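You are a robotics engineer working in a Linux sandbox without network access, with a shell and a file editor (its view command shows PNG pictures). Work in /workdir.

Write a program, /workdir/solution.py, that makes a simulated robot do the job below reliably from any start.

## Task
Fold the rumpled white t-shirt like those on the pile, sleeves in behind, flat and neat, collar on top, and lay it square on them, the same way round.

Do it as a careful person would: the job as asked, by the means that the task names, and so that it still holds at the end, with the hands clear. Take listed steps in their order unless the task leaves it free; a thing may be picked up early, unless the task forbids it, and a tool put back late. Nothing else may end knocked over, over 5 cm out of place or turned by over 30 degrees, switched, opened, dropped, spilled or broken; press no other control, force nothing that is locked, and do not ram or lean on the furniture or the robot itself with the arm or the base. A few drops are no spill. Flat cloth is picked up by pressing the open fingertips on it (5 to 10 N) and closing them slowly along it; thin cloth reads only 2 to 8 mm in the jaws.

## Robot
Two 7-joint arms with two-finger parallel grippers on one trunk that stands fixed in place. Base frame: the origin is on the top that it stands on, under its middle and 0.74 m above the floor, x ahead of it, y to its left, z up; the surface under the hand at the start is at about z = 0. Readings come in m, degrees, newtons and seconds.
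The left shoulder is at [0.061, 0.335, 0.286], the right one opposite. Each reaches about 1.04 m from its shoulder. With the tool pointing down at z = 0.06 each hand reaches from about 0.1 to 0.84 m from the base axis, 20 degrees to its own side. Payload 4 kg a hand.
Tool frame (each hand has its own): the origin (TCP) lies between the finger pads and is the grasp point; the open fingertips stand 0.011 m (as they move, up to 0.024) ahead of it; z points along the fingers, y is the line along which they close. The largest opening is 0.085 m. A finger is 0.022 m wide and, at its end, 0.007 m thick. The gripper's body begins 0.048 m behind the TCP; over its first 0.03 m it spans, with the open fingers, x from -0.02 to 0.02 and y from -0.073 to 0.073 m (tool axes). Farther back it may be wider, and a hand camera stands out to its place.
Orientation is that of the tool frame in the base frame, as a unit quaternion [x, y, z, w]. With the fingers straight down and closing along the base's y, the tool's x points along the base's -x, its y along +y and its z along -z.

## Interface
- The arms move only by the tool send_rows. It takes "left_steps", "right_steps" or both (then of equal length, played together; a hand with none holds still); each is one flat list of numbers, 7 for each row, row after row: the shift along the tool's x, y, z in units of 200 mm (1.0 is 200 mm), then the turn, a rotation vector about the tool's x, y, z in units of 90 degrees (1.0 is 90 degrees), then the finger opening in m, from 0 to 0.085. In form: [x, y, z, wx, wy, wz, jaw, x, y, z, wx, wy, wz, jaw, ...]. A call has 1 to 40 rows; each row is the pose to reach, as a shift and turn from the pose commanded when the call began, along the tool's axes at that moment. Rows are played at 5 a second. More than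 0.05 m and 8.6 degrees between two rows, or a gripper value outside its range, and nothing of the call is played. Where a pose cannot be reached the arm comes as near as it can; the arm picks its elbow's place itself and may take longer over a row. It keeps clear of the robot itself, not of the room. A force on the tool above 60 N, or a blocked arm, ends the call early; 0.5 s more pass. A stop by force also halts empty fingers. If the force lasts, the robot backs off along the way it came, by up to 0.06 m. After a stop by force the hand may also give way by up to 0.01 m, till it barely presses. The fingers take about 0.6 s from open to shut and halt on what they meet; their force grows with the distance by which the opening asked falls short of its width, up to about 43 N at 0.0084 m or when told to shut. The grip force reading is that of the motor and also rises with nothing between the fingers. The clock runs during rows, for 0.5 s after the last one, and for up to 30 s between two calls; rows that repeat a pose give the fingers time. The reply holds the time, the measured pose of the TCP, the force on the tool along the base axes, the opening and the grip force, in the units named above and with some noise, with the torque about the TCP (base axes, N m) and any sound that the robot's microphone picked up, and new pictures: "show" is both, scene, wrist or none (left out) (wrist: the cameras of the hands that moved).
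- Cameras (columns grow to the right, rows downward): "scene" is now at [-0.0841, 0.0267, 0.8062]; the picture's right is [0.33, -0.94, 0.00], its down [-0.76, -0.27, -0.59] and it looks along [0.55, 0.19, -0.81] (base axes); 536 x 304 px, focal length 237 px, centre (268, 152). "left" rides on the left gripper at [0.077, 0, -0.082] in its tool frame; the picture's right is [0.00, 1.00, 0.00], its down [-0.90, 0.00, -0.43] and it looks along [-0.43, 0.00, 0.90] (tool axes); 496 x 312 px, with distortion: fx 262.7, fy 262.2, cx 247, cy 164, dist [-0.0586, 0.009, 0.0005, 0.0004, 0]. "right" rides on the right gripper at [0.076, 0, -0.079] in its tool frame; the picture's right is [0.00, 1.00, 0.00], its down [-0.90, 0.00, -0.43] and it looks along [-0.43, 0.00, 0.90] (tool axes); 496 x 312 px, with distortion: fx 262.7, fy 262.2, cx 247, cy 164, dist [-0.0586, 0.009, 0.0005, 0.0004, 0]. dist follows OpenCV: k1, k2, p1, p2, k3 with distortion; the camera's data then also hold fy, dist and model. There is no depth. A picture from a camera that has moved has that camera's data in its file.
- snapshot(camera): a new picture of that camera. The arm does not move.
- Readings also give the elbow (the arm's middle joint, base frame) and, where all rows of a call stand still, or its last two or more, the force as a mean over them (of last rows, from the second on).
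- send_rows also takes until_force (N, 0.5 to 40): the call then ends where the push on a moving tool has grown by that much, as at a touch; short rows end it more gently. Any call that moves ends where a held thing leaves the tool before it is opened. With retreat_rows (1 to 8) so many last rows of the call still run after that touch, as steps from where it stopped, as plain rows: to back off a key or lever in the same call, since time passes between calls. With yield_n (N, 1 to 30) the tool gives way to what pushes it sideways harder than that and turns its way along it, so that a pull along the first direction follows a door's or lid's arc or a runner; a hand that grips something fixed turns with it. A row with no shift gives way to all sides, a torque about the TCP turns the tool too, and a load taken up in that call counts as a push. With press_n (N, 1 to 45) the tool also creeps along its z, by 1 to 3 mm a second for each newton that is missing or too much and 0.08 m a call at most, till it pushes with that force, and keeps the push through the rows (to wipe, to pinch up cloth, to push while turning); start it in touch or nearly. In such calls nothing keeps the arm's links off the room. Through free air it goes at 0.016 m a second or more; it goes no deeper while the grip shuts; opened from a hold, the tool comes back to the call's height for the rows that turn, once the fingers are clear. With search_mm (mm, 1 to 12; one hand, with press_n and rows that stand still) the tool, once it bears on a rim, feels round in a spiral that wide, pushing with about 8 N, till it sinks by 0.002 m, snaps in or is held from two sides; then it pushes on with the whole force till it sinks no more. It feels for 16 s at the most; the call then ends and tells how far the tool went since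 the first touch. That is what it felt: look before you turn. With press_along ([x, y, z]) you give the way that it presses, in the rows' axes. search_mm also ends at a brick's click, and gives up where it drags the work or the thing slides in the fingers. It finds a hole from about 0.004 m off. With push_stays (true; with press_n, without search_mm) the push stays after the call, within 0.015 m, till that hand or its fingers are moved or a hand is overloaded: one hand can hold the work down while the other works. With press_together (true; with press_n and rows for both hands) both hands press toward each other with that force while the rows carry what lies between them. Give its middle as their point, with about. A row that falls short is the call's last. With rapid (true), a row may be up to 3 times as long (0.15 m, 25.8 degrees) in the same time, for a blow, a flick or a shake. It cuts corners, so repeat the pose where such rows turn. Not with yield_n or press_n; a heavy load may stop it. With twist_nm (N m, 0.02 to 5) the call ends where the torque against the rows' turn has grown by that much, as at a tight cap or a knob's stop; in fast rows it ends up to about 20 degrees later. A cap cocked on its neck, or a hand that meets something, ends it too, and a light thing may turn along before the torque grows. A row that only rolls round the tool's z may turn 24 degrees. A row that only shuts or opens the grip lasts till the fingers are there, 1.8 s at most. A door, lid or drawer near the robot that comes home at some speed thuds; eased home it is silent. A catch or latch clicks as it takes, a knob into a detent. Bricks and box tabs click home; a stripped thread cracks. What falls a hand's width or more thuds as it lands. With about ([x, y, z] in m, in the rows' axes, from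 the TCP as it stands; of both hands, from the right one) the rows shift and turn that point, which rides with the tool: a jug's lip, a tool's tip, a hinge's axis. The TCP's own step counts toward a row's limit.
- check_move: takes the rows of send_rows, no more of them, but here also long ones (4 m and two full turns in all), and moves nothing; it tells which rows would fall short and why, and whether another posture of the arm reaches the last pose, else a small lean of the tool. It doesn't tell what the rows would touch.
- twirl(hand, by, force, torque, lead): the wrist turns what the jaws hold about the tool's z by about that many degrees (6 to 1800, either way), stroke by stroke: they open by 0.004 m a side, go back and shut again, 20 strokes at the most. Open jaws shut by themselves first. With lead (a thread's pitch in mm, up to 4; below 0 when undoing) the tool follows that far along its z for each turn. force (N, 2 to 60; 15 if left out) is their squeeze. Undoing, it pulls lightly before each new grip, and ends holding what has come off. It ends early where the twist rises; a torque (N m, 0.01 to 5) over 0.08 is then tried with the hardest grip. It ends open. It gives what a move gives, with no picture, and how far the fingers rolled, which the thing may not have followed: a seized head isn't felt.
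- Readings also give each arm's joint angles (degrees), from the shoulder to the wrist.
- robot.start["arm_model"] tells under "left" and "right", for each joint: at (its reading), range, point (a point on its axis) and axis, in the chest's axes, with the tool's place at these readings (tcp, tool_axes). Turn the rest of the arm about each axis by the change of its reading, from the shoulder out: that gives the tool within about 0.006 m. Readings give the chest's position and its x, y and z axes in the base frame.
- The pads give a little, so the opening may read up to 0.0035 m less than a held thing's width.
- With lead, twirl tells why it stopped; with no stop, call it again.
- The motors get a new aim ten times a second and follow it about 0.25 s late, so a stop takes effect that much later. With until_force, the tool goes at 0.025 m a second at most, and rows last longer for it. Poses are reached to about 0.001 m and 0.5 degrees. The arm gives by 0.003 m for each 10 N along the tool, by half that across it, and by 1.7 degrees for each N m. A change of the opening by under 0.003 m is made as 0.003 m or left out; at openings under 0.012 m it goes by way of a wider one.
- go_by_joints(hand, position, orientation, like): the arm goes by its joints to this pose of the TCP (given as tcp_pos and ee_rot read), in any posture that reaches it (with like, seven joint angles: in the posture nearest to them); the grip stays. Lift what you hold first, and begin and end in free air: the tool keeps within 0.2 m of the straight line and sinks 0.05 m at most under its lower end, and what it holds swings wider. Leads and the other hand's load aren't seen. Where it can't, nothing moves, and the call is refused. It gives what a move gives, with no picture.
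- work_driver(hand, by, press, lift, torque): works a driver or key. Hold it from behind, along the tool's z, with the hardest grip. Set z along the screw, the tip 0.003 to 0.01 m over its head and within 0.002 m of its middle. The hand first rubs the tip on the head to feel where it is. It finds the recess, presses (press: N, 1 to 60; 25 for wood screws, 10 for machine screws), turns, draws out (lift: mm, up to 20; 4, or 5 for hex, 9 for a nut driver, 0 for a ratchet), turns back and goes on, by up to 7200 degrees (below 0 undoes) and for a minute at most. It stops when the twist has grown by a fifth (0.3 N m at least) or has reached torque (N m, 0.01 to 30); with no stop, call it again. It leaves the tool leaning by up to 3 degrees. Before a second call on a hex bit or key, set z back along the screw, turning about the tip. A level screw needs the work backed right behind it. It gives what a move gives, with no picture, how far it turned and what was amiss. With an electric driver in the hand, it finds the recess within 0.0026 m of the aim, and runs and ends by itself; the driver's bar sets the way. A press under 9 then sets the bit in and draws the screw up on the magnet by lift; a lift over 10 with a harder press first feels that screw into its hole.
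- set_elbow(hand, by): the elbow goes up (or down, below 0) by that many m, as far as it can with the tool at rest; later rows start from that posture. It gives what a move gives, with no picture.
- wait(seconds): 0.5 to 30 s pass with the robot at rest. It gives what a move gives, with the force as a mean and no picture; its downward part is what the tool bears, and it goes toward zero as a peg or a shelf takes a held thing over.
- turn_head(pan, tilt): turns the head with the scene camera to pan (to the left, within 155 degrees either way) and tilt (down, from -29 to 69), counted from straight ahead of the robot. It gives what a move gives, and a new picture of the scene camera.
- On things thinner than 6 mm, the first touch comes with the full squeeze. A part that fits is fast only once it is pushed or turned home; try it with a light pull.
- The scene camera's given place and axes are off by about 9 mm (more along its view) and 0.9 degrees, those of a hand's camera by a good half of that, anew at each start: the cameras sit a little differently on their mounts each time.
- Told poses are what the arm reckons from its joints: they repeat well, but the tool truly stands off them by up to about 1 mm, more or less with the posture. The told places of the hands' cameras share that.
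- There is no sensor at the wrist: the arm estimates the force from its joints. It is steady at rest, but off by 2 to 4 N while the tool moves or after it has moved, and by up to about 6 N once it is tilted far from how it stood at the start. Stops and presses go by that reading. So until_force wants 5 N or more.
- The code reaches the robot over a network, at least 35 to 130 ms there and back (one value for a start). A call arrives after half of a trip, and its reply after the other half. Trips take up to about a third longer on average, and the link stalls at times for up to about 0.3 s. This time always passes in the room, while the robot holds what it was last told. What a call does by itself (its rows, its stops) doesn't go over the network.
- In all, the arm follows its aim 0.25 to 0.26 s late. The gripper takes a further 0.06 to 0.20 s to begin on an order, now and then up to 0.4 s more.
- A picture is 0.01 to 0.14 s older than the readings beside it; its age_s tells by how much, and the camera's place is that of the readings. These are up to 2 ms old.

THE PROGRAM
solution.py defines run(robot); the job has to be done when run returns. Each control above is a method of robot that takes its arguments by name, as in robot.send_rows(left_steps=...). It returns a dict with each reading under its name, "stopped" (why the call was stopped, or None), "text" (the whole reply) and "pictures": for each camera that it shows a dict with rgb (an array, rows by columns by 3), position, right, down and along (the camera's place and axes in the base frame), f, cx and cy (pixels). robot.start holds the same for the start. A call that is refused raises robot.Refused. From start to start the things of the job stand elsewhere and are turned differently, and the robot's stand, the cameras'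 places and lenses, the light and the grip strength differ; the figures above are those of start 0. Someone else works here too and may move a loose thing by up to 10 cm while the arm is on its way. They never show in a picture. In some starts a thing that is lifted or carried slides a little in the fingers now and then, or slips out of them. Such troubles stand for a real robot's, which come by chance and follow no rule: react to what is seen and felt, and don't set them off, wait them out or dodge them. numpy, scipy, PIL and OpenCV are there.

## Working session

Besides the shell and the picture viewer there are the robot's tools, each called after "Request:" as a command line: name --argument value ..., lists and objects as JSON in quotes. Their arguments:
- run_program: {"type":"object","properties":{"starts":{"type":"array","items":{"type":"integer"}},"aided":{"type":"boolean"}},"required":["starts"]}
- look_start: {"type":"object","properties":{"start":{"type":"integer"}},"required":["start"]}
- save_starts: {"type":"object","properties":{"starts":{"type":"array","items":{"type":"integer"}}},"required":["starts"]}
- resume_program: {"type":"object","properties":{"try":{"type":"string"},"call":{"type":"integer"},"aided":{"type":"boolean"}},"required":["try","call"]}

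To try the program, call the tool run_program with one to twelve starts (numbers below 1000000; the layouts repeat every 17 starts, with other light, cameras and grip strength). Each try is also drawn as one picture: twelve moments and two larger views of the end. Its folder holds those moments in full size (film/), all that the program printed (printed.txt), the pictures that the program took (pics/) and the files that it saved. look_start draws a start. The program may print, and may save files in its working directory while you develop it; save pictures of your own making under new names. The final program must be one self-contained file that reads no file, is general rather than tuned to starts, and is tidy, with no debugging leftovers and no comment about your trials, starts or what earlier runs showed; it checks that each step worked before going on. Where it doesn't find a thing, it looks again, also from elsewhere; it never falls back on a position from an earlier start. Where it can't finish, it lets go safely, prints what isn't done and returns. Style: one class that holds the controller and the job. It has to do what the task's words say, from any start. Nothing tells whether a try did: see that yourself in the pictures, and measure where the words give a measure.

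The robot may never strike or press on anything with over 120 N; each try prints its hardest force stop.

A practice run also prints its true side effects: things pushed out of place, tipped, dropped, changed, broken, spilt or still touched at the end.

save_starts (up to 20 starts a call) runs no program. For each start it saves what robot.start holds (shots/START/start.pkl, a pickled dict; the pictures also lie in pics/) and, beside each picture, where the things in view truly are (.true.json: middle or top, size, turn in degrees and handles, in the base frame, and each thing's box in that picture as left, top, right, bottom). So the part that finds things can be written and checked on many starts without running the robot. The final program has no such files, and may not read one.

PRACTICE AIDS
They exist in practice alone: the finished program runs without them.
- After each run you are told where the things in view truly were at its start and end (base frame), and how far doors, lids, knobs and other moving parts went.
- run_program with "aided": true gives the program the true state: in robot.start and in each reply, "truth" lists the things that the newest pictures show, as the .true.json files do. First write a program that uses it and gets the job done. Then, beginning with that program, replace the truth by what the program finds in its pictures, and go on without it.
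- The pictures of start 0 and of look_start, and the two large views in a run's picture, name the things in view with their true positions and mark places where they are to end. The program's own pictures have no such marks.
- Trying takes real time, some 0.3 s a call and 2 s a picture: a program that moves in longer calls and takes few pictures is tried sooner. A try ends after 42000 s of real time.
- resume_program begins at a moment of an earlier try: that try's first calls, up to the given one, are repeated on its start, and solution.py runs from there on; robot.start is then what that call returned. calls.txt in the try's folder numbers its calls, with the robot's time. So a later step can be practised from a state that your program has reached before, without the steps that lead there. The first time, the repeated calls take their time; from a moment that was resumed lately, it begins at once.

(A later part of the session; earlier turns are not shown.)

```bash
cd /workdir && wc -l job.py dev.py solution.py && cat dev.py && cat solution.py && cat tools/mockall.sh && ls tools
```

```text
  1679 job.py
   197 dev.py
     6 solution.py
  1882 total
import sys,os,time,pickle,inspect,traceback
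from job import *
import job
def draw(j,view,fit=None,dist=None,pts=(),half=0.33,txt='',centre=None):
    im=(view.rgb*(0.35+0.65*view.seen[...,None])).astype('u1')
    if fit is not None:
        loc=(view.cells-fit.origin)/fit.way
        d=dist(loc,*fit.rest); im[np.abs(d)<0.0013]=(255,0,0)
    for h in pts: im[np.abs(view.cells-h)<0.005]=(0,0,255)
    c=((view.centre if centre is None else centre)-view.cells[0,0])/CELL; n=int(half/CELL)
    im=cv2.getRectSubPix(im,(2*n,2*n),(float(round(c.imag)),float(round(c.real))))[::-1,::-1].copy()
    cv2.putText(im,txt,(2,12),0,0.4,(255,255,0),1); return im
def c2(z): return f'({z.real:.3f},{z.imag:.3f})'
def deg(w): return int(round(np.degrees(np.angle(w))))
def callers(n=4):
    f=sys._getframe(1); out=[]
    while f and len(out)<n:
        if f.f_code.co_filename.endswith('job.py') and not f.f_code.co_name.startswith('<'): out.append(f.f_code.co_name)
        f=f.f_back
    return out
class Logged:
    def __init__(s,r,dev): s.r,s.dev,s.start,s.Refused,s.n=r,dev,r.start,r.Refused,0
    def __getattr__(s,name):
        def f(**k):
            t=time.time(); s.n+=1
            try: n=getattr(s.r,name)(**k)
            except s.Refused as e: print('  REFUSED',name,e,np.round(k.get('position',[]),2),np.round(k.get('like',[]))); raise
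            if name=='check_move':
                if 'every row' not in n['text']: print('  CHECK',n['text'][:300])
                return n
            rows=max([len(v)//7 for a,v in k.items() if a.endswith('_steps')]+[0])
            l=f"[{s.n}] t={n['time_s']:.1f} real={time.time()-t:.0f} {name if name!='send_rows' else rows} {'<'.join(callers())}"+(f" STOP={n['stopped']}" if n['stopped'] else '')
            for h in HANDS:
                if h+'_steps' in k or k.get('hand')==h:
                    l+=f"\n     {h[0]} {np.round(n[h+'_tcp_pos'],3).tolist()} F{n[h+'_contact_force']} w{n[h+'_grip_width']} g{n[h+'_grip_force']} q{np.round(n[h+'_joint angles']).astype(int).tolist()}"
                    if 'like' in k and np.abs(np.array(k['like'])-n[h+'_joint angles']).max()>5: l+=f" UNLIKE {np.round(k['like']).astype(int).tolist()}"
            for x in n['text'].split('\n'):
                if 'reach' in x or 'sound' in x.lower() or 'left the' in x: l+='\n   !! '+x
            print(l); s.last=n
            if s.dev.budget and n['time_s']>s.dev.budget or time.time()-s.dev.t0>s.dev.real_budget: raise TimeoutError
            return n
        return f
class Dev(ShirtFolder):
    more=[]; dry=False; strict=False; mock=False; fake=None; budget=None; real_budget=1e9; shape='D'; face=1; pic=0; save=True
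    def __init__(s,robot):
        s.t0=time.time(); super().__init__(Logged(robot,s)); s.costs=[]
    def keep(s,tag,im):
        s.pic+=1
        if s.save: cv2.imwrite(f'v{s.pic:02d}_{tag}.png',im[...,::-1])
    def truth(s):
        for t in s.now.get('truth') or []:
            if 'white' in t['name']: print('   TRUE',{k:v for k,v in t.items() if k not in('name','box')})
    def find_table(s):
        super().find_table(); print('edges',[(deg(n),round(float(d),3),bool(w)) for n,d,w in s.edges])
    def refine_edges(s,*a):
        old=list(s.edges); super().refine_edges(*a)
        if any(abs(x[1]-y[1])>0.011 for x,y in zip(old,s.edges)): print('edges',[(deg(n),round(float(d),3),bool(w)) for n,d,w in s.edges])
    def box_in_view(s,*a):
        b=super().box_in_view(*a); who=callers(2)
        print('box' if s.loaded else 'pilebox',who,b and f'{c2(b.centre)} {deg(b.way)} {b.length:.3f}x{b.width:.3f} z {a[2]:.3f} fill {b.fill:.2f}',[(t['centre'],t['yaw']) for t in s.now.get('truth') or [] if 'yaw' in t])
        if b and s.loaded and s.save and not s.dry:
            s.truth(); s.dump(); s.shoot('on'); s.keep('load',draw(s,s.view,SimpleNamespace(origin=0,way=1,rest=[]),lambda at:box_distance(at,s.pile),half=0.2))
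        return b
    def measure_pile(s,c):
        r=super().measure_pile(c); b=s.pile
        if r: print(f'pile {c2(b.centre)} {deg(b.way)} {b.length:.3f}x{b.width:.3f} top {b.top:.3f}')
        return r
    def feel_pile(s):
        t=s.pile.top; super().feel_pile(); print(f'FELT {t:.3f} -> {s.pile.top:.4f}')
    def calibrate(s,h,t):
        super().calibrate(h,t); print('CALIB',h,np.round(s.camera_shifts.get(h,[9]),4))
    def dump(s):
        v=s.view; pickle.dump((v.cells[0,0],v.rgb.astype('u1'),np.packbits(v.mask),np.packbits(v.seen),np.packbits(v.ink),np.packbits(v.free)),open(f'look{s.robot.n:03d}.pkl','wb'))
    def slide_pile(s,goal,*a):
        print('SLIDE',c2(s.pile.centre),'->',c2(goal),'loaded',s.loaded); r=super().slide_pile(goal,*a); print('SLID',r,c2(s.pile.centre),deg(s.pile.way)); return r
    def approach(s,ch,o):
        if o>0.08: print('PUSH',ch.hands,f'cost {ch.cost:.1f}',[(c2(place(p)),int(np.degrees(dot(place(p[4:]),1j*ch.inward[0])))) for p in ch.poses[0][[1,3]]])
        super().approach(ch,o)
    def overhang(s):
        r=super().overhang(); print('OVERHANG',np.round(r,3).tolist()); return r
    def packet(s,*a):
        b=super().packet(*a); s.last_packet=b; return b
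    def plan_carrying(s,p,centre,way,level):
        s.carry_args=(centre,np.broadcast_to(way,len(centre)),level); return super().plan_carrying(p,centre,way,level)
    def square_up(s,p):
        if s.strict: return super().square_up(p)
        for mode in s.more+[None]:
            with s.recovering():
                s.overhang(); pile=s.pile
                if s.save and not s.dry:
                    h=list(s.now['pictures'])[0]; keep=s.view; out=unit(pile.centre-BASE[h])
                    off=min((0.17j*out,-0.17j*out),key=lambda o:abs(pile.centre+o-0.35))
                    s.watch(pile.centre+off,0.33,[h]); s.shoot('obl'); s.view=keep
                if not mode: break
                s.MODE=mode; p=s.box_round(s.view,s.view.mask,pile.way); p.front,p.level=p.way,pile.top; p.width=min(p.width,0.2)
                print('AGAIN',mode); s.carry(p,s.choose(s.plan_carrying(p,np.array([pile.centre]),pile.way,pile.top)))
    def carry(s,p,ch):
        print('CARRY',s.MODE,'collar up' if dot(p.front,p.way)>0 else 'collar down'); super().carry(p,ch)
    def run(s):
        super().run()
        if s.loaded and not s.dry: s.inspect()
    def look(s,*a):
        v=super().look(*a); print('LOOK',c2(v.centre),f'area {v.mask.sum()*CELL**2:.3f} cut {len(v.cut)}'); s.truth(); s.view=v
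        if s.save and not s.dry: s.dump()
        return v
    def flaws(s,v,sh):
        r=super().flaws(v,sh); t=f'flat m{sh.match:.2f} e{sh.miss*1e3:.1f} '+' '.join(f'{k[:3]}{x:.1f}' for k,x in r.items()); print(t,c2(sh.origin),deg(sh.way))
        if 'shape' not in r: s.keep('flat',draw(s,v,sh,s.pattern_distance,txt=t))
        return r
    def recognise(s,v):
        s.fit=f=super().recognise(v); print(f'crease m{f.match:.2f} e{f.miss*1e3:.1f}',np.round(f.rest,2)); return f
    def plan_laying(s,v,pairs,wanted):
        f=s.fit; t=' '.join(p.name+('-up' if dot(p.front,p.inward)>0 else '-down') for p in pairs); print('pairs',t)
        if pairs: s.keep('pair',draw(s,v,f,lambda at,a,d:s.creased_distance(at,np.exp(1j*a),d),[h for p in pairs for h in p.held],txt=f'm{f.match:.2f} '+t))
        s.pairs=pairs; r=super().plan_laying(v,pairs,wanted)
        if r: print('laid by',r.name,'drag',r.drag,'cost',r.cost.round(1),'best folding place cost',s.folding_places[2].min().round(2))
        return r
    def refit(s,v,sh,side):
        f=super().refit(v,sh,side); t=f'sides {f.reach[1]:.3f} {f.reach[-1]:.3f} m{f.match:.2f} {deg(f.way/sh.way)} {c2((f.origin-sh.origin)/sh.way)}'; print(t,c2(f.origin))
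        s.keep('side',draw(s,v,f,lambda at,a:np.max([s.pattern_distance(at),at.imag-f.reach[1],-at.imag-f.reach[-1]],axis=0),txt=t)); return f
    def box_round(s,v,m,*a):
        b=super().box_round(v,m,*a); who=callers(1)[0]
        if who in('packet',):
            t=f'{b.length:.3f}x{b.width:.3f} fill {b.fill:.2f}'; print('packet',t,c2(b.centre),deg(b.way))
            s.keep(who,draw(s,v,SimpleNamespace(origin=0,way=1,rest=[]),lambda at:box_distance(at,b),txt=t,centre=b.centre))
        return b
    def inspect(s):
        s.pile_has_moved(); c=s.pile.centre; h=min(HANDS,key=lambda h:abs(place(s.pose_of(h))-c)); out=unit(c-BASE[h])
        for i,(off,z) in enumerate(((0,0.3),(0.2j,0.3),(-0.2j,0.3))):
            with s.recovering():
                if s.room(c+off*out,False)>-0.15: s.watch(c+off*out,z,[h]); s.shoot(f'side{i}')
        with s.recovering():
            e=pose(c-out*0.3,0.17,np.angle(out),out*np.radians(72),0.085); q=s.follow(h,s.posture(h,e),np.array([e,e]))[-1]
            if s.strain(h,q,e)[0]<6: s.travel({h:q,OTHER[h]:s.parking(OTHER[h],q[None],c)[0]}); s.move({h:[s.pose_of(h)]},'wrist'); s.shoot('low')
            s.watch(c,0.42,[h])
    def shoot(s,tag):
        for h in s.now['pictures']: p=s.picture(h); s.keep('end_'+tag,np.asarray(p['rgb'])); pickle.dump((p,vars(s.pile)),open(f'v{s.pic:02d}_end_{tag}.pkl','wb'))
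    def top_view(s,cam,cells,*a,**k):
        v=super().top_view(cam,cells,*a,**k)
        if s.dry and s.fake and cam!='scene' and not {'find_pile','measure_pile','box_in_view','check_walls','calibrate'}&set(callers()):
            v.cloth,v.ink=s.fake(cells); v.rgb[v.cloth]=220
        return v
    def holds(s,h):
        return (s.jaw[h]==0) if s.dry else super().holds(h)
    def still_there(s,*a):
        r=super().still_there(*a)
        if not r: print('   not there!')
        return r or s.dry
    def audit(s,Q):
        n=max(len(q) for q in Q.values()); Q={h:Q[h] if h in Q else np.tile(s.joints(h),(n,1)) for h in HANDS}
        (a,A),(b,B)=(s.strain(h,Q[h]) for h in HANDS); c=s.clash(A[:,None],B[:,None])[:,0,0]
        if max(a.max(),b.max(),c.max())>1.5:
            print(f'   audit {callers(3)}: left {a.max():.1f}@{a.argmax()} right {b.max():.1f}@{b.argmax()} clash {c.max():.1f}@{c.argmax()} of {len(a)}')
        s.costs.append(max(a.max(),b.max(),c.max()))
    def route(s,goals):
        moves=super().route(goals); keep=s.now; s.now=dict(keep)
        for h,q in moves:
            s.audit({h:np.linspace(s.joints(h),q,25)}); s.now[h+'_joint angles']=np.degrees(q)
        s.now=keep; return moves
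    def move(s,ways,show=None,step=0.044):
        rows=s.rows_through(ways,0.044); s.audit({h:s.follow(h,s.joints(h),r) for h,r in rows.items()})
        if s.dry and not s.mock and 'push_pile' not in callers():
            ways={h:[changed(p,z=max(p[2],0.1)) for p in w] for h,w in ways.items()}
        super().move(ways,show,step)
    def handle(s,ch,*a,**k):
        who=callers(1)[0].replace('spread_out','lay_face_down'); s.chosen=ch
        print('HANDLE',who,f'cost {ch.cost:.1f} total {ch.total:.1f}',{str(h):[c2(place(w[0])),int(np.degrees(abs(place(w[1][4:])))),c2(place(w[-3])),int(np.degrees(w[-1][3]-w[0][3])),int(np.degrees(abs(place(w[-3][4:]))))] for h,w in zip(ch.hands,ch.poses)})
        if who in('draw_out','open_up'): s.keep(who,draw(s,s.view,pts=place(ch.poses[:,0]),txt=f'{who} c{ch.cost:.1f}'))
        super().handle(ch,*a,**k); s.faked=(who,ch)
        if not s.dry: return
        ends=place(ch.poses[:,-3]); go=unit(np.mean(ends-place(ch.poses[:,-4])))
        ink=lambda l:(np.abs(l-0.27)<0.05)
        if who=='draw_out':
            g=ends[0]+0.03*go; s.fake=lambda at:((lambda l:(l.real>0)&(l.real<0.48)&(np.abs(l.imag)<np.minimum(np.minimum(l.real,0.48-l.real)*0.9+0.015,0.07)))((at-(g-0.48*go))/go),at.real>9)
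        elif who=='open_up':
            A,B=(0.29+0.22j,0.02-0.135j) if s.shape=='D' else (0.30+0.21j,0.30-0.21j)
            n=1j*unit(A-B); n=n if (n.real<0)==(s.shape=='D') else -n; off=dot(A-MIDDLE,n)+0.01
            w=go/n; o=ends.mean()-w*(A+B)/2
            s.fake=lambda at:(s.creased_distance((at-o)/w,n,off)<0,ink((at-o)/w-(0.03 if s.shape=='D' else -0.04))&(s.face>0))
        elif who=='lay_face_down':
            sh=any(p.name=='shoulders' and abs(p.held.mean()-place(ch.poses[:,0]).mean())<0.01 for p in s.pairs)
            w=go if sh else -go; o=ends.mean()-w*(0.389-BITE if sh else BITE); s.lim={1:1,-1:1}; s.span=[-1,1]; s.o,s.w=o,w
            s.fake=lambda at:((lambda l:(s.pattern_distance(l)<0)&(l.imag<s.lim[1])&(-l.imag<s.lim[-1])&(l.real>s.span[0])&(l.real<s.span[1]))((at-o)/w),at.real>9)
        elif who in('fold_sides','fold_in_half'):
            d=go/s.w
            if abs(d.imag)>0.7: s.lim[-int(np.sign(d.imag))]=0.093
            else: s.span=[0.205,1] if d.real>0 else [-1,0.215]
        elif who=='carry':
            c,w,level=s.carry_args; b=SimpleNamespace(centre=c[ch.index],way=w[ch.index],length=0.22,width=0.185)
            s.fake=lambda at:(box_distance(at,b)<0,at.real>9)
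def main(robot,cls=Dev,**kw):
    sys.stdout=open('log.txt','w',buffering=1); print(kw)
    d=cls(robot); d.__dict__.update(kw)
    try: d.run(); print('END')
    except TimeoutError: print('BUDGET')
    except Exception: print(traceback.format_exc())
    return d
import sys,os
sys.path.insert(0,'/workdir')
def run(robot):
    import dev
    k=int(os.getcwd().split('start')[-1])
    dev.main(robot,real_budget=9000,SENSE_BIAS={85:8,90:8,94:8,97:8,99:8,241:8}.get(k,0),strict=False)
#!/bin/bash
cd /workdir; export OMP_NUM_THREADS=1 OPENBLAS_NUM_THREADS=1
python3 -u tools/mock.py ${3:-7,4,1,2,3,5,6,0,8} "$1" "${2:-dict()}" > view/mockA.txt 2>&1 &
python3 -u tools/mock.py ${4:-10,16,11,12,13,14,15,9} "$1" "${2:-dict()}" > view/mockB.txt 2>&1; wait
cat view/mockA.txt view/mockB.txt | grep -v audit | sed "s/[(',]//g; s/)/,/g" | cut -c1-220 | uniq -c | sed 's/^ *1 //'
__pycache__
a1.py
a2.py
big.py
col.py
col2.py
col3.py
col4.py
col5.py
cover.py
cuffs.py
e.py
edges.pkl
grips.py
ik.py
kin.py
landings.py
layouts.pkl
ld.py
looks.py
mklay.py
mock.py
mockall.sh
mont.py
pushes.py
refused.py
replay.py
rp.py
sheet.py
strips.py
summ.py
sv.py
t1.py
t_fit.py
t_flat.py
t_flaws.py
t_pile.py
t_table.py
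times.py
top.py
top2.py
why.py
whyplace.py
```

```bash
cd /workdir && sed -n 1,520p job.py
```

```text
"""Spreads out a rumpled t-shirt, folds it and lays it on the pile of folded ones.

Places on the table are complex numbers x + iy in the base frame, directions are
complex numbers of length 1. A hand's pose is [x, y, z, yaw, lean x, lean y, jaw]:
the tool points down with its x at azimuth yaw, then its fingers tip along lean.
On the shirt, the real part runs from the hem to the collar, the imaginary part across.
"""
from contextlib import contextmanager
from itertools import product
from types import SimpleNamespace

import cv2
import numpy as np
from scipy import ndimage, optimize
from scipy.sparse.csgraph import dijkstra
from scipy.spatial.transform import Rotation

HANDS = ("left", "right")
OTHER = {"left": "right", "right": "left"}
BASE = {"left": 0.06 + 0.33j, "right": 0.06 - 0.33j}
SHOULDER_Z, UPPER_ARM, FOREARM, HAND = 0.286, 0.421, 0.314, 0.31
# Balls that stand for an arm: place between shoulder (0), elbow, wrist and TCP (3), shift along the tool's x, radius.
BALLS = np.array([[0.25, 0, 0.06], [0.5, 0, 0.052], [0.75, 0, 0.05], [1, 0, 0.06], [1.25, 0, 0.055], [1.5, 0, 0.048],
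                  [1.75, 0, 0.045], [2, 0, 0.055], [2.25, 0, 0.045], [2.47, 0.02, 0.052], [2.68, 0.075, 0.033],
                  [2.8, 0, 0.048], [3, 0, 0.022]], "f4")
RADII = BALLS[:, 2]
STAND = np.array([[0.015, 0, 0.09, 0.045], [-0.05, 0, 0.14, 0.07], [-0.12, 0, 0.14, 0.06], [-0.1, 0, 0.8, 0.1]]
                 + [[-0.15, 0, z, 0.05] for z in np.arange(0.24, 0.75, 0.08)]
                 + [[b.real, b.imag, z, r] for b in BASE.values()
                    for z, r in ((0.04, 0.05), (0.12, 0.05), (0.2, 0.055), (0.286, 0.075))], "f4")
EASY_RANGE = np.radians([[-150, -15, -130, 38, -150, -103, -150], [150, 100, 130, 133, 150, 103, 150]])
RANGE_SCALE = np.radians([8, 12, 12, 4.5, 8, 4.5, 8])
LOW_LEANS = np.radians([0, 10, -10, 21, -21, 32, -32])      # about the closing line, near the table
WIDE_LEANS = np.radians([0, 14, -14, 30, -30, 45, -45])
HIGH_LEANS = np.radians([0, 16, 32, 46, 60, -14, -28])      # away from the arm's base, in the air
PUSH_LEANS = np.radians([[0, 6, -6, 12, -12, 20, 28], [24, 26, 28, 30, 33, 36, 40]])    # toward the pile: bare, loaded
FINGER = 0.024          # how far the shut fingertips stand ahead of the TCP
BITE = 0.032            # how far from the cloth's edge the inner finger lands
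SIDE_BITE = PACKET_BITE = 0.028
SWEEP = 0.03            # how far the opened fingers brush on over an edge that they have laid down
HOVER = 0.125
PUSH = 0.2              # the longest push on the pile between two looks at it
EASY_SPOT = 0.42 + 0j   # where both hands reach well
FEASIBLE = 12.0         # highest cost of a movement that is still tried

HALF_PATTERN = np.array([0.157j, 0.255 + 0.157j, 0.24 + 0.185j, 0.305 + 0.245j,
                         0.387 + 0.128j, 0.425 + 0.058j, 0.41 + 0.025j])
PATTERN = np.concatenate([HALF_PATTERN, HALF_PATTERN[::-1].conj()])
HALF_WIDTH, LENGTH, MIDDLE = 0.157, 0.425, 0.22
# Corners to hold the shirt by: where one lies, the way into the cloth there and how far the shirt then hangs down.
HOLDS = {"shoulders": (0.389 + 0.125j, -1, 0.389 - BITE), "hem": (0.135j, 1, LENGTH - BITE)}
NOTHING = np.zeros(0, complex)
RIM = np.array([1 + 1j, 1j, -1 + 1j, -1, -1 - 1j, -1j, 1 - 1j, 1]) / 2
CELL = 0.0025
WHITE = -0.42 - 0.07j   # the tint of white cloth against that of the table


def unit(v):
    return v / np.maximum(np.abs(v), 1e-9)


def dot(a, b):
    return (a * np.conj(b)).real


def vector(at, z):
    return np.stack(np.broadcast_arrays(np.real(at), np.imag(at), z), -1)


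def place(v):
    return v[..., 0] + 1j * v[..., 1]


def pose(at, z, yaw, lean=0j, jaw=0.0):
    return np.stack(np.broadcast_arrays(np.real(at), np.imag(at), z, yaw, np.real(lean), np.imag(lean), jaw), -1)


def changed(p, shift=0j, z=None, jaw=None):
    return pose(place(p) + shift, p[2] if z is None else z, p[3], place(p[4:]), p[6] if jaw is None else jaw)


def tool_axes(p):
    """The tool's x and z axes at a pose."""
    lean, flat = place(p[..., 4:]), np.exp(1j * p[..., 3])
    angle, way = np.abs(lean), unit(lean)
    along = dot(flat, way)
    return (vector(flat + along * way * (np.cos(angle) - 1), along * np.sin(angle)),
            vector(way * np.sin(angle), -np.cos(angle)))


def rotation(p):
    x, z = tool_axes(p)
    return Rotation.from_matrix(np.stack([x, np.cross(z, x), z], -1))


def between(keys, parts):
    """Cuts each stretch between key poses into equal parts."""
    steps = keys[..., :-1, None, :] + np.arange(parts)[:, None] / parts * np.diff(keys, axis=-2)[..., None, :]
    return np.concatenate([steps.reshape(*keys.shape[:-2], -1, keys.shape[-1]), keys[..., -1:, :]], -2)


def combinations(*choices):
    """Every combination of the choices, as one flat array for each."""
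    return [part.ravel() for part in np.meshgrid(*choices)]


def over(value, limit, scale):
    """A cost that grows with the square of what goes beyond a limit."""
    return (np.maximum(value - limit, 0) / scale) ** 2


def box_distance(at, box):
    local = (at - box.centre) / box.way
    a, b = np.abs(local.real) - box.length / 2, np.abs(local.imag) - box.width / 2
    return np.hypot(np.maximum(a, 0), np.maximum(b, 0)) + np.minimum(np.maximum(a, b), 0)


def rim_of(box):
    """Corners and middles of the sides of a box, in its own frame."""
    return RIM.real * box.length + 1j * RIM.imag * box.width


def grid(centre, half, cell=CELL):
    steps = np.arange(-half, half, cell)
    return centre + steps[:, None] + 1j * steps


def sample(image, cells, at, order=1):
    """The values of a top view at any places."""
    index = (np.asarray(at) - cells[0, 0]) / (cells[1, 0] - cells[0, 0]).real
    values = ndimage.map_coordinates(image.astype("f4", copy=False), [index.real.ravel(), index.imag.ravel()],
                                     order=order, mode="nearest")
    return values.reshape(index.shape)


def grown(mask, cells):
    disc = cv2.getStructuringElement(cv2.MORPH_ELLIPSE, (2 * abs(cells) + 1,) * 2)
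    return (cv2.dilate if cells > 0 else cv2.erode)(mask.astype("u1"), disc) > 0


def border(mask):
    """Row and column of each cell round a blob, in their order."""
    contours = cv2.findContours(mask.astype("u1"), cv2.RETR_EXTERNAL, cv2.CHAIN_APPROX_NONE)[0]
    return tuple(max(contours, key=len)[:, 0, ::-1].T)


class Mishap(Exception):
    """A step did not work; the shirt has to be looked at again."""


class Misshapen(Exception):
    """The shirt has lost its shape and has to be spread out anew."""


class Stuck(Exception):
    """The job cannot go on."""


class ShirtFolder:
    def __init__(self, robot):
        self.robot, self.now = robot, robot.start
        self.jaw, self.trail = {hand: 0.085 for hand in HANDS}, {}
        self.edges, self.pile, self.view, self.last_seen = [], None, None, None
        self.home, self.loaded, self.camera_shifts = None, False, {}
        self.load_shift, self.load_turn = 0, 1
        self.random, self.doubt = np.random.default_rng(0), 0.0
        self.refused = {hand: np.full((1, 7), 9.0) for hand in HANDS}
        self.senses = {hand: np.sign(self.chain(hand, np.zeros(7))[1].sum(-1)) for hand in HANDS}
        self.pattern_cells = grid(MIDDLE, 0.6)
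        inside = np.zeros(self.pattern_cells.shape, "u1")
        corners = (PATTERN - self.pattern_cells[0, 0]) / CELL
        cv2.fillPoly(inside, [np.round(16 * np.c_[corners.imag, corners.real]).astype("i4")], 1, shift=4)
        self.pattern_field = (CELL * (ndimage.distance_transform_edt(1 - inside)
                                      - ndimage.distance_transform_edt(inside) + inside)).astype("f4")
        self.creases = self.list_creases()
        self.folding_places = self.pushes = None

    # ---------------------------------------------------------------- the arms

    def joints(self, hand):
        return np.radians(self.now[hand + "_joint angles"])

    def pose_of(self, hand, yaw_near=0.0):
        at = np.array(self.now[hand + "_tcp_pos"])
        axes = Rotation.from_quat(self.now[hand + "_ee_rot"]).as_matrix()
        lean = unit(place(axes[:, 2])) * np.arccos(np.clip(-axes[2, 2], -1, 1))
        flat = place(Rotation.from_rotvec([-lean.imag, lean.real, 0]).apply(axes[:, 0]))
        return pose(place(at), at[2], yaw_near + np.angle(flat * np.exp(-1j * yaw_near)), lean, self.jaw[hand])

    def chain(self, hand, q):
        """Points of the joints and the TCP, axes of the joints and the tool's axes at joint angles q."""
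        model = self.robot.start["arm_model"][hand]
        known = np.array(model["point"] + [model["tcp"]]) + self.robot.start["chest position"]
        turn, points, axes = np.eye(3), [np.broadcast_to(known[0], (*q.shape[:-1], 3))], []
        for axis, link, angle in zip(np.array(model["axis"]), np.diff(known, axis=0),
                                     np.moveaxis(q - np.radians(model["at"]), -1, 0)[..., None, None]):
            cross = np.cross(np.eye(3), axis)
            turn = turn @ (np.eye(3) + np.sin(angle) * cross + (1 - np.cos(angle)) * (cross @ cross))
            axes.append(turn @ axis)
            points.append(points[-1] + turn @ link)
        return np.stack(points, -2), np.stack(axes, -2), turn @ np.transpose(model["tool_axes"])

    def posture(self, hand, p):
        """The joint angles for poses, with the elbow straight up."""
        x, z = tool_axes(p)
        wrist = p[..., :3] - HAND * z
        out, height = place(wrist) - BASE[hand], wrist[..., 2] - SHOULDER_Z
        span = np.clip(np.hypot(np.abs(out), height), 0.12, UPPER_ARM + FOREARM - 1e-4)
        shoulder = np.arctan2(np.abs(out), height) - np.arccos(
            (UPPER_ARM ** 2 + span ** 2 - FOREARM ** 2) / (2 * UPPER_ARM * span))
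        elbow = np.arccos((span ** 2 - UPPER_ARM ** 2 - FOREARM ** 2) / (2 * UPPER_ARM * FOREARM))

        def on_forearm(v):
            level = place(v) / unit(out)
            upright = (v[..., 2] + 1j * level.real) * np.exp(-1j * (shoulder + elbow))
            return upright.imag + 1j * level.imag, upright.real

        (x_across, x_along), (z_across, z_along) = on_forearm(x), on_forearm(z)
        roll = np.angle(z_across ** 2) / 2
        bend = np.arctan2(dot(z_across, np.exp(1j * roll)), z_along)
        x_across, rough = x_across * np.exp(-1j * roll), np.angle(out) - p[..., 3]
        spin = x_along * np.sin(bend) - x_across.real * np.cos(bend) - 1j * x_across.imag
        spin = rough + np.angle(spin * np.exp(-1j * rough))
        return np.stack([np.angle(out), shoulder, 0 * roll, elbow, roll, bend, spin], -1) * self.senses[hand]

    def follow(self, hand, q, poses):
        """The joint angles that an arm goes through along poses: it moves its joints as little as it can."""
        x, z = tool_axes(poses)
        goals, passed = np.stack([x, np.cross(z, x), z], -1), []
        for i in range(poses.shape[-2]):
            points, axes, tool = self.chain(hand, q)
            effect = np.concatenate([np.cross(axes, points[..., 7:, :] - points[..., :7, :]), axes], -1)
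            miss = np.concatenate([poses[..., i, :3] - points[..., 7, :],
                                   np.cross(tool, goals[..., i, :, :], axis=-2).sum(-1) / 2], -1)
            step = effect @ np.linalg.solve(effect.swapaxes(-1, -2) @ effect + 1e-4 * np.eye(6), miss[..., None])
            q = q + np.clip(step[..., 0], -0.6, 0.6)
            passed.append(q)
        return np.stack(passed, -2)

    def strain(self, hand, q, p=None):
        """The cost of postures of one arm that are to reach poses p, and the balls that stand for the arm."""
        points, _, tool = self.chain(hand, q)
        shares = np.array([np.interp(BALLS[:, 0], range(4), one) for one in np.eye(4)]).T
        body = (shares @ points[..., 1::2, :] + BALLS[:, 1:2] * tool[..., None, :, 0]).astype("f4")
        gap = (self.distances(body[..., 5:, :], STAND[:, :3]) - RADII[5:, None] - STAND[:, 3]).min((-1, -2))
        cost = over(0.03, gap, 0.012) + over(0.05, points[..., 7, 0], 0.05) + over(q, EASY_RANGE[1], RANGE_SCALE).sum(-1)
        cost += over(EASY_RANGE[0], q, RANGE_SCALE * [1, 1, 1, 2.2, 1, 1, 1]).sum(-1) + over(0.4, q[..., 3], 0.07)
        camera, floor = body[..., -3, :], 0.0
        if self.pile:
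            floor = np.maximum(self.pile.top - np.maximum(box_distance(place(camera), self.pile) - 0.02, 0), 0)
        from_trunk = np.hypot(np.abs(place(points[..., 7, :])), np.maximum(points[..., 7, 2] - 0.12, 0))
        cost += over(floor + 0.036, camera[..., 2], 0.007) + over(0.1, from_trunk, 0.015)
        if p is not None:
            cost += over(np.linalg.norm(points[..., 7, :] - p[..., :3], axis=-1), 0.025, 0.005)
        return cost + over(0.065, self.wall_gap(body), 0.0115), body

    def wall_gap(self, body):
        """How far the balls of an arm are from the walls, and from shelves that may hang there above the head."""
        gaps = [np.ones(body.shape[:-1])]
        for normal, distance, is_wall in self.edges:
            if is_wall:
                away = distance - dot(place(body), normal)
                gaps += [away, np.hypot(np.maximum(away - 0.2, 0), np.maximum(0.77 - body[..., 2], 0)) + 0.025]
        return (np.min(gaps, axis=0) - RADII).min(-1)

    @staticmethod
    def distances(a, b):
        squares = (a * a).sum(-1)[..., None] + (b * b).sum(-1)[..., None, :] - 2 * a @ b.swapaxes(-1, -2)
        return np.sqrt(np.maximum(squares, 0))

    def clash(self, one, other):
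        """The cost of each posture of one arm together with each posture of the other."""
        flat = [body.reshape(*body.shape[:-3], -1, 3) for body in (one, other)]
        gaps = self.distances(*flat) - np.tile(RADII, other.shape[-3])
        gaps = gaps.reshape(*gaps.shape[:-2], one.shape[-3], len(RADII), -1) - RADII[:, None]
        gaps = gaps.min(-2)
        return over(0.04, gaps.reshape(*gaps.shape[:-1], -1, len(RADII)).min(-1), 0.013)

    # ------------------------------------------------------------------ moving

    def rows_through(self, ways, step, turn=7.5):
        """Cuts the ways through key poses into rows, as many for each hand."""
        keys = np.array([[self.pose_of(hand, way[0][3]), *way] for hand, way in ways.items()])
        rows = []
        for a, b in zip(keys.swapaxes(0, 1)[:-1], keys.swapaxes(0, 1)[1:]):
            change = b - a
            angle = np.degrees(np.linalg.norm(change[:, 3:6], axis=1) + 0.3 * np.abs(change[:, 3]) * np.minimum(
                np.linalg.norm(change[:, 4:6], axis=1), 0.5))
            count = int(np.ceil(max(1, np.linalg.norm(change[:, :3], axis=1).max() / step, angle.max() / turn)))
            rows += [a + change * (i + 1) / count for i in range(count)]
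        return dict(zip(ways, np.array(rows).swapaxes(0, 1)))

    def steps_for(self, rows):
        steps = {}
        for hand, poses in rows.items():
            start = self.pose_of(hand)
            back = rotation(start).inv()
            turns = np.r_[[np.zeros(3)], (back * rotation(poses)).as_rotvec()]
            for before, turn in zip(turns, turns[1:]):
                if np.linalg.norm(turn - before) > np.pi:
                    turn *= 1 - 2 * np.pi / np.linalg.norm(turn)
            steps[hand + "_steps"] = np.c_[back.apply(poses[:, :3] - start[:3]) / 0.2, turns[1:] / (np.pi / 2),
                                           poses[:, 6]].round(5).ravel().tolist()
        return steps

    def in_reach(self, ways):
        """Asks the robot whether the hands can go through their key poses."""
        steps = self.steps_for(self.rows_through(ways, 0.08, 20))
        try:
            return "fall short" not in self.robot.check_move(**steps)["text"]
        except self.robot.Refused:
            return True

    def rows_at_once(self, hand, poses):
        """How many rows an arm may play in one call: few near a wall, where the drift of its elbow has to be watched."""
        q = self.joints(hand)
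        body = self.strain(hand, np.r_[[q], self.follow(hand, q, poses)])[1]
        gaps, moved = self.wall_gap(body), np.cumsum(np.linalg.norm(np.diff(body, axis=0), axis=-1).max(1))
        near = gaps[1:] - np.clip(0.08 * (moved - 0.1), 0, 0.04) < min(0.02, gaps[0] - 0.002)
        turned = (rotation(self.pose_of(hand)).inv() * rotation(poses)).magnitude() > 2.9
        return min(40, int(np.argmax(np.append(near | turned, True))))

    def move(self, ways, show=None, step=0.044):
        """Takes the hands through their key poses together."""
        rows = self.rows_through(ways, step)
        while True:
            count = min(self.rows_at_once(hand, poses) for hand, poses in rows.items())
            if not count:
                raise Mishap("an arm would come too near a wall")
            last = all(count == len(poses) for poses in rows.values())
            part = {hand: poses[:count] for hand, poses in rows.items()}
            try:
                self.now = self.robot.send_rows(**self.steps_for(part), **({"show": show} if show and last else {}))
            except self.robot.Refused as refusal:
                raise Mishap(f"a move was refused: {refusal}")
            astray = max(np.linalg.norm(self.pose_of(hand)[:3] - poses[-1, :3]) for hand, poses in part.items())
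            if self.now["stopped"] or astray > 0.012:
                for hand in part:
                    width = self.now[hand + "_grip_width"]
                    self.jaw[hand] = width if width > 0.02 else 0.0
                raise Mishap(f"a move ended early: {self.now['stopped'] or 'out of reach'}")
            self.jaw.update({hand: poses[-1, 6] for hand, poses in part.items()})
            if last:
                return
            rows = {hand: poses[count:] for hand, poses in rows.items()}

    def rests(self, hand, step):
        """Postures with the hand up in the air, all round an arm's base."""
        out = np.exp(1j * np.radians(np.arange(-105, 106, step)))[:, None]
        poses = pose(BASE[hand] + out * np.array([0.29, 0.36, 0.5]), np.array([0.18, 0.3, 0.3]), np.angle(out))
        return self.posture(hand, poses[np.abs(place(poses)) > 0.085])

    def was_refused(self, hand, q):
        return np.abs(q[..., None, :] - self.refused[hand]).max(-1).min(-1) < 0.05

    def route(self, goals):
        """The moves, of one arm at a time and straight in its joints, that lead clear to the goal postures."""
        stops, costs, bodies, share = {}, {}, {}, np.linspace(0, 1, 11)[:, None]
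        for hand in HANDS:
            q = stops[hand] = np.array([self.joints(hand), goals.get(hand, self.joints(hand)), *self.rests(hand, 30)])
            change = q[None, :, None] - q[:, None, None]
            cost, bodies[hand] = self.strain(hand, q[:, None, None] + share * change)
            tcp = bodies[hand][..., -1, :]
            ends = tcp[:, :, [0, -1]]
            cost += over(np.linalg.norm(tcp - np.c_[1 - share, share] @ ends, axis=-1), 0.15, 0.02)
            cost += over(np.maximum(ends[..., 2].min(-1, keepdims=True) - 0.035, HOVER - 0.02), tcp[..., 2], 0.006)
            if self.loaded:
                cost += over(self.pile.top + 0.11, tcp[..., 2], 0.01) * (box_distance(place(tcp), self.pile) < 0.08)
            cost += 0.05 + np.abs(change).max(-1) / 8 + self.doubt * self.random.random(cost.shape) ** 4
            gaps = self.wall_gap(bodies[hand])
            cost[gaps.min(-1) < np.minimum(0.025, gaps[..., 0] - 0.002)] = np.inf
            costs[hand] = cost + 5 * self.was_refused(hand, q)[:, None]
        n = len(q)
        graph, each = np.zeros((n, n, n, n)), np.arange(n)
        for hand, edges in zip(HANDS, (graph, graph.transpose(1, 0, 3, 2))):
            clash = self.clash(bodies[hand], bodies[OTHER[hand]][each, each, 0])
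            weights = (costs[hand][..., None] + clash).sum(2)
            weights[clash.max(2) > np.maximum(clash[:, :, [0, -1]].max(2) + 1, 7)] = 0
            weights[np.abs(stops[hand] - stops[hand][:, None]).max(-1) < 0.03] = 1e-3
            edges[:, each, :, each] = weights.transpose(2, 0, 1)
        after = dijkstra(graph.reshape(n * n, -1).T, indices=n + 1, return_predecessors=True)[1]
        node, moves = 0, []
        while node != n + 1:
            if after[node] < 0:
                raise Mishap("the arms have no clear way there")
            moves += [(hand, stops[hand][b]) for hand, a, b in zip(HANDS, divmod(node, n), divmod(after[node], n))
                      if np.abs(stops[hand][b] - stops[hand][a]).max() >= 0.03]
            node = after[node]
        return moves

    def travel(self, goals):
        """Takes empty hands through the air to postures."""
        low = {hand: [changed(self.pose_of(hand), z=HOVER)] for hand in HANDS if self.pose_of(hand)[2] < HOVER - 0.02}
        if low:
            self.move(low)
        for hand, q in self.route(goals):
            points, _, tool = self.chain(hand, q)
            try:
                self.now = self.robot.go_by_joints(hand=hand, position=points[7].tolist(), like=np.degrees(q).tolist(),
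                                                   orientation=Rotation.from_matrix(tool).as_quat().tolist())
            except self.robot.Refused as refusal:
                self.refused[hand] = np.r_[self.refused[hand], [q]]
                raise Mishap(f"the {hand} hand cannot get there: {refusal}")
            if self.now["stopped"]:
                raise Mishap(f"the {hand} hand was held up: {self.now['stopped']}")

    def parking(self, hand, other_postures, target):
        """A posture that keeps an arm out of the other's way and off a place, and its cost."""
        q = np.array([self.joints(hand), *self.rests(hand, 10)])
        cost, body = self.strain(hand, q)
        cost += self.clash(body, self.strain(OTHER[hand], other_postures)[1]).max(1) * 3
        cost += over(0.34, np.abs(place(body[:, 7:]) - target).min(1), 0.1) + over(0.2, body[:, -1, 2], 0.05)
        cost += np.abs(q - q[0])[:, :4].max(1) + over(0, body[:, -1, 0], 0.1)
        cost += 50 * (self.wall_gap(self.strain(hand, np.linspace(q[0], q, 7))[1]).min(0) < -0.03)
        cost += 20 * self.was_refused(hand, q) + self.doubt * self.random.random(len(cost))
        return q[cost.argmin()], cost.min()

    # ---------------------------------------------------------------- planning

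    def room(self, at, with_pile=True):
        """How far a place on the table is from its edges and from what stands on it."""
        gaps = [distance - dot(at, normal) for normal, distance, _ in self.edges]
        gaps += [np.abs(at - base) - 0.05 for base in BASE.values()]
        gaps += [np.abs(at) - 0.045, np.abs(at - np.clip(np.real(at), -0.16, 0)) - 0.03]
        if self.pile and with_pile:
            gaps.append(box_distance(at, self.pile))
        return np.min(gaps, axis=0)

    def easiest_poses(self, at, z, across, hands, leans, tip=0.0):
        """Which way round and how leaning the tools stand best at the key poses; also the cost of that."""
        costs, bodies, poses, n = [], [], [], leans.shape[-1]
        for i, hand in enumerate(hands):
            here, height = at[:, i, :, None, None], z[:, i, :, None, None]
            out = unit(here - BASE[hand])
            yaw = np.unwrap(np.angle(across[:, i]))[..., None, None] + np.array([[np.pi / 2], [-np.pi / 2]])
            twist = yaw - np.angle(out)
            yaw = yaw - 2 * np.pi * np.round((twist.max(1) + twist.min(1))[:, None] / (4 * np.pi))
            lean = np.where(height < 0.19, 1j * across[:, i, :, None, None] * leans, out * HIGH_LEANS)
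            options = pose(here - tip * unit(lean) * np.sin(np.abs(lean)), height, yaw, lean).reshape(*at.shape[::2], 2 * n, 7)
            cost, body = self.strain(hand, self.posture(hand, options), options)
            costs.append(cost + self.awkwardness(options) + 0.02 * np.repeat(yaw - np.angle(out), n, 2)[..., 0] ** 2)
            bodies.append(body)
            poses.append(options.reshape(*at.shape[::2], 2, n, 7))
        count, keys = costs[0].shape[:2]
        if len(hands) == 1:
            total = costs[0].reshape(count, keys, 2, n)
        else:
            total = costs[0][..., None] + costs[1][..., None, :] + self.clash(*bodies)
            total = total.reshape(count, keys, 2, n, 2, n).swapaxes(3, 4).reshape(count, keys, 4, n * n)
        least = total.min(-1)
        summed = 0.7 * least.max(1) + 0.3 * least.mean(1)
        each, key, flips = np.arange(count)[:, None], np.arange(keys), summed.argmin(1)[:, None]
        leans = total[each, key, flips].argmin(-1)
        choices = [(flips, leans)] if len(hands) == 1 else [(flips // 2, leans // n), (flips % 2, leans % n)]
        return summed.min(1), np.stack([p[each, key, flip, lean] for p, (flip, lean) in zip(poses, choices)], 1)

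    @staticmethod
    def awkwardness(p):
        """The cost of a lean, which matters most close to the table."""
        return (np.abs(place(p[..., 4:])) / np.interp(p[..., 2], [0.05, 0.06, 0.1, 0.12], [0.33, 0.55, 0.55, 1.2])) ** 2

    def rehearse(self, poses, hands, parts):
        """The cost of going through key poses from the best of three elbow places, and the postures to start from."""
        costs, bodies, starts = [], [], []
        for hand, keys in zip(hands, poses.swapaxes(0, 1)):
            way = np.concatenate([keys[:, [0, 0]], between(keys, parts)], 1)[:, None]
            swivels = np.array([[0], [0.6], [-0.6]]) * [-0.6, 0, 1, 0, -0.3, 0, 0] * self.senses[hand]
            q = self.follow(hand, self.posture(hand, keys[:, :1]) + swivels, way)[:, :, 2:]
            cost, body = self.strain(hand, q, way[:, :, 2:])
            cost += over(0.0, q[..., 1] * self.senses[hand][1], 0.25)
            if len(hands) == 1:
                cost += over(0.28, np.abs(place(way[:, :, 2:]) - BASE[OTHER[hand]]), 0.07)
            costs.append((cost + self.awkwardness(keys).max(1)[:, None, None] + [[0], [0.2], [0.2]]).swapaxes(1, 2))
            bodies.append(body.swapaxes(1, 2))
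            starts.append(q[:, :, 0])
        total = costs[0]
        if len(hands) == 2:
            total = (costs[0][..., None] + costs[1][..., None, :] + self.clash(*bodies)).reshape(*total.shape[:2], 9)
        summed = 0.7 * total.max(1) + 0.3 * total.mean(1)
        choices = np.unravel_index(summed.argmin(1), (3,) * len(hands))
        return summed.min(1), np.stack([q[np.arange(len(q)), i] for q, i in zip(starts, choices)], 1)

    def plan(self, at, z, across, sweep=SWEEP, leans=LOW_LEANS, hover=HOVER, tip=FINGER):
        """Cost, hands, tool poses and first postures for ways of one or two pinches.

        at, z and across (the line along which the fingers close) are indexed by candidate, pinch and key pose.
        The poses begin with one above the way's beginning; they end with the sweep and one above that.
        """
        at, z, across = (np.pad(part, ((0, 0), (0, 0), (1, 2)), "edge") for part in np.broadcast_arrays(at, z, across))
        at[..., -2:] += (sweep * unit(at[..., -3] - at[..., -4]))[..., None]
        z[..., [0, -2, -1]] = np.maximum(z[..., [0, -2, -1]] + [0, 0.01, 0], [hover, 0, hover])
        count, pinches = at.shape[:2]
        plan = SimpleNamespace(cost=np.full(count, 1e3), hands=np.zeros((count, pinches), object), inward=across[..., 0],
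                               poses=np.zeros((*at.shape, 7)), postures=np.zeros((count, pinches, 7)))
        for hands, first in product((HANDS[:pinches], HANDS[::-1][:pinches]), range(0, count, 64)):
            reach = np.abs(at[first:first + 64] - np.array([[BASE[hand]] for hand in hands])).max((1, 2))
            some = first + np.flatnonzero(reach < 0.95)
            if len(some):
                cost, poses = self.easiest_poses(at[some], z[some], across[some], hands, leans, tip)
                hopeful = cost < np.minimum(plan.cost[some], 3 * FEASIBLE)
                some, poses = some[hopeful], poses[hopeful]
            if len(some):
                cost, postures = self.rehearse(poses, hands, 4)
                better = cost < plan.cost[some]
                for name, found in (("cost", cost), ("poses", poses), ("postures", postures)):
                    vars(plan)[name][some[better]] = found[better]
                plan.hands[some[better]] = hands
        return plan

    def choose(self, plan, extra=0.0):
        """The best of a plan's candidates, after a finer rehearsal of the likeliest; after mishaps the choice varies."""
        extra = extra + self.random.normal(0, self.doubt, len(plan.cost))
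        likely = np.argsort(plan.cost + extra + 1e2 * (plan.cost > FEASIBLE))[:8]
        for i in likely[plan.cost[likely] < 1e3]:
            (plan.cost[i],), (plan.postures[i],) = self.rehearse(plan.poses[[i]], plan.hands[i], 12)
        total = plan.cost + extra + 1e2 * (plan.cost > FEASIBLE)
        best = likely[total[likely].argmin()]
        return SimpleNamespace(index=best, total=total[best], **{name: part[best] for name, part in vars(plan).items()})

    def crowding(self, origin, way, points, margin=0.03):
```

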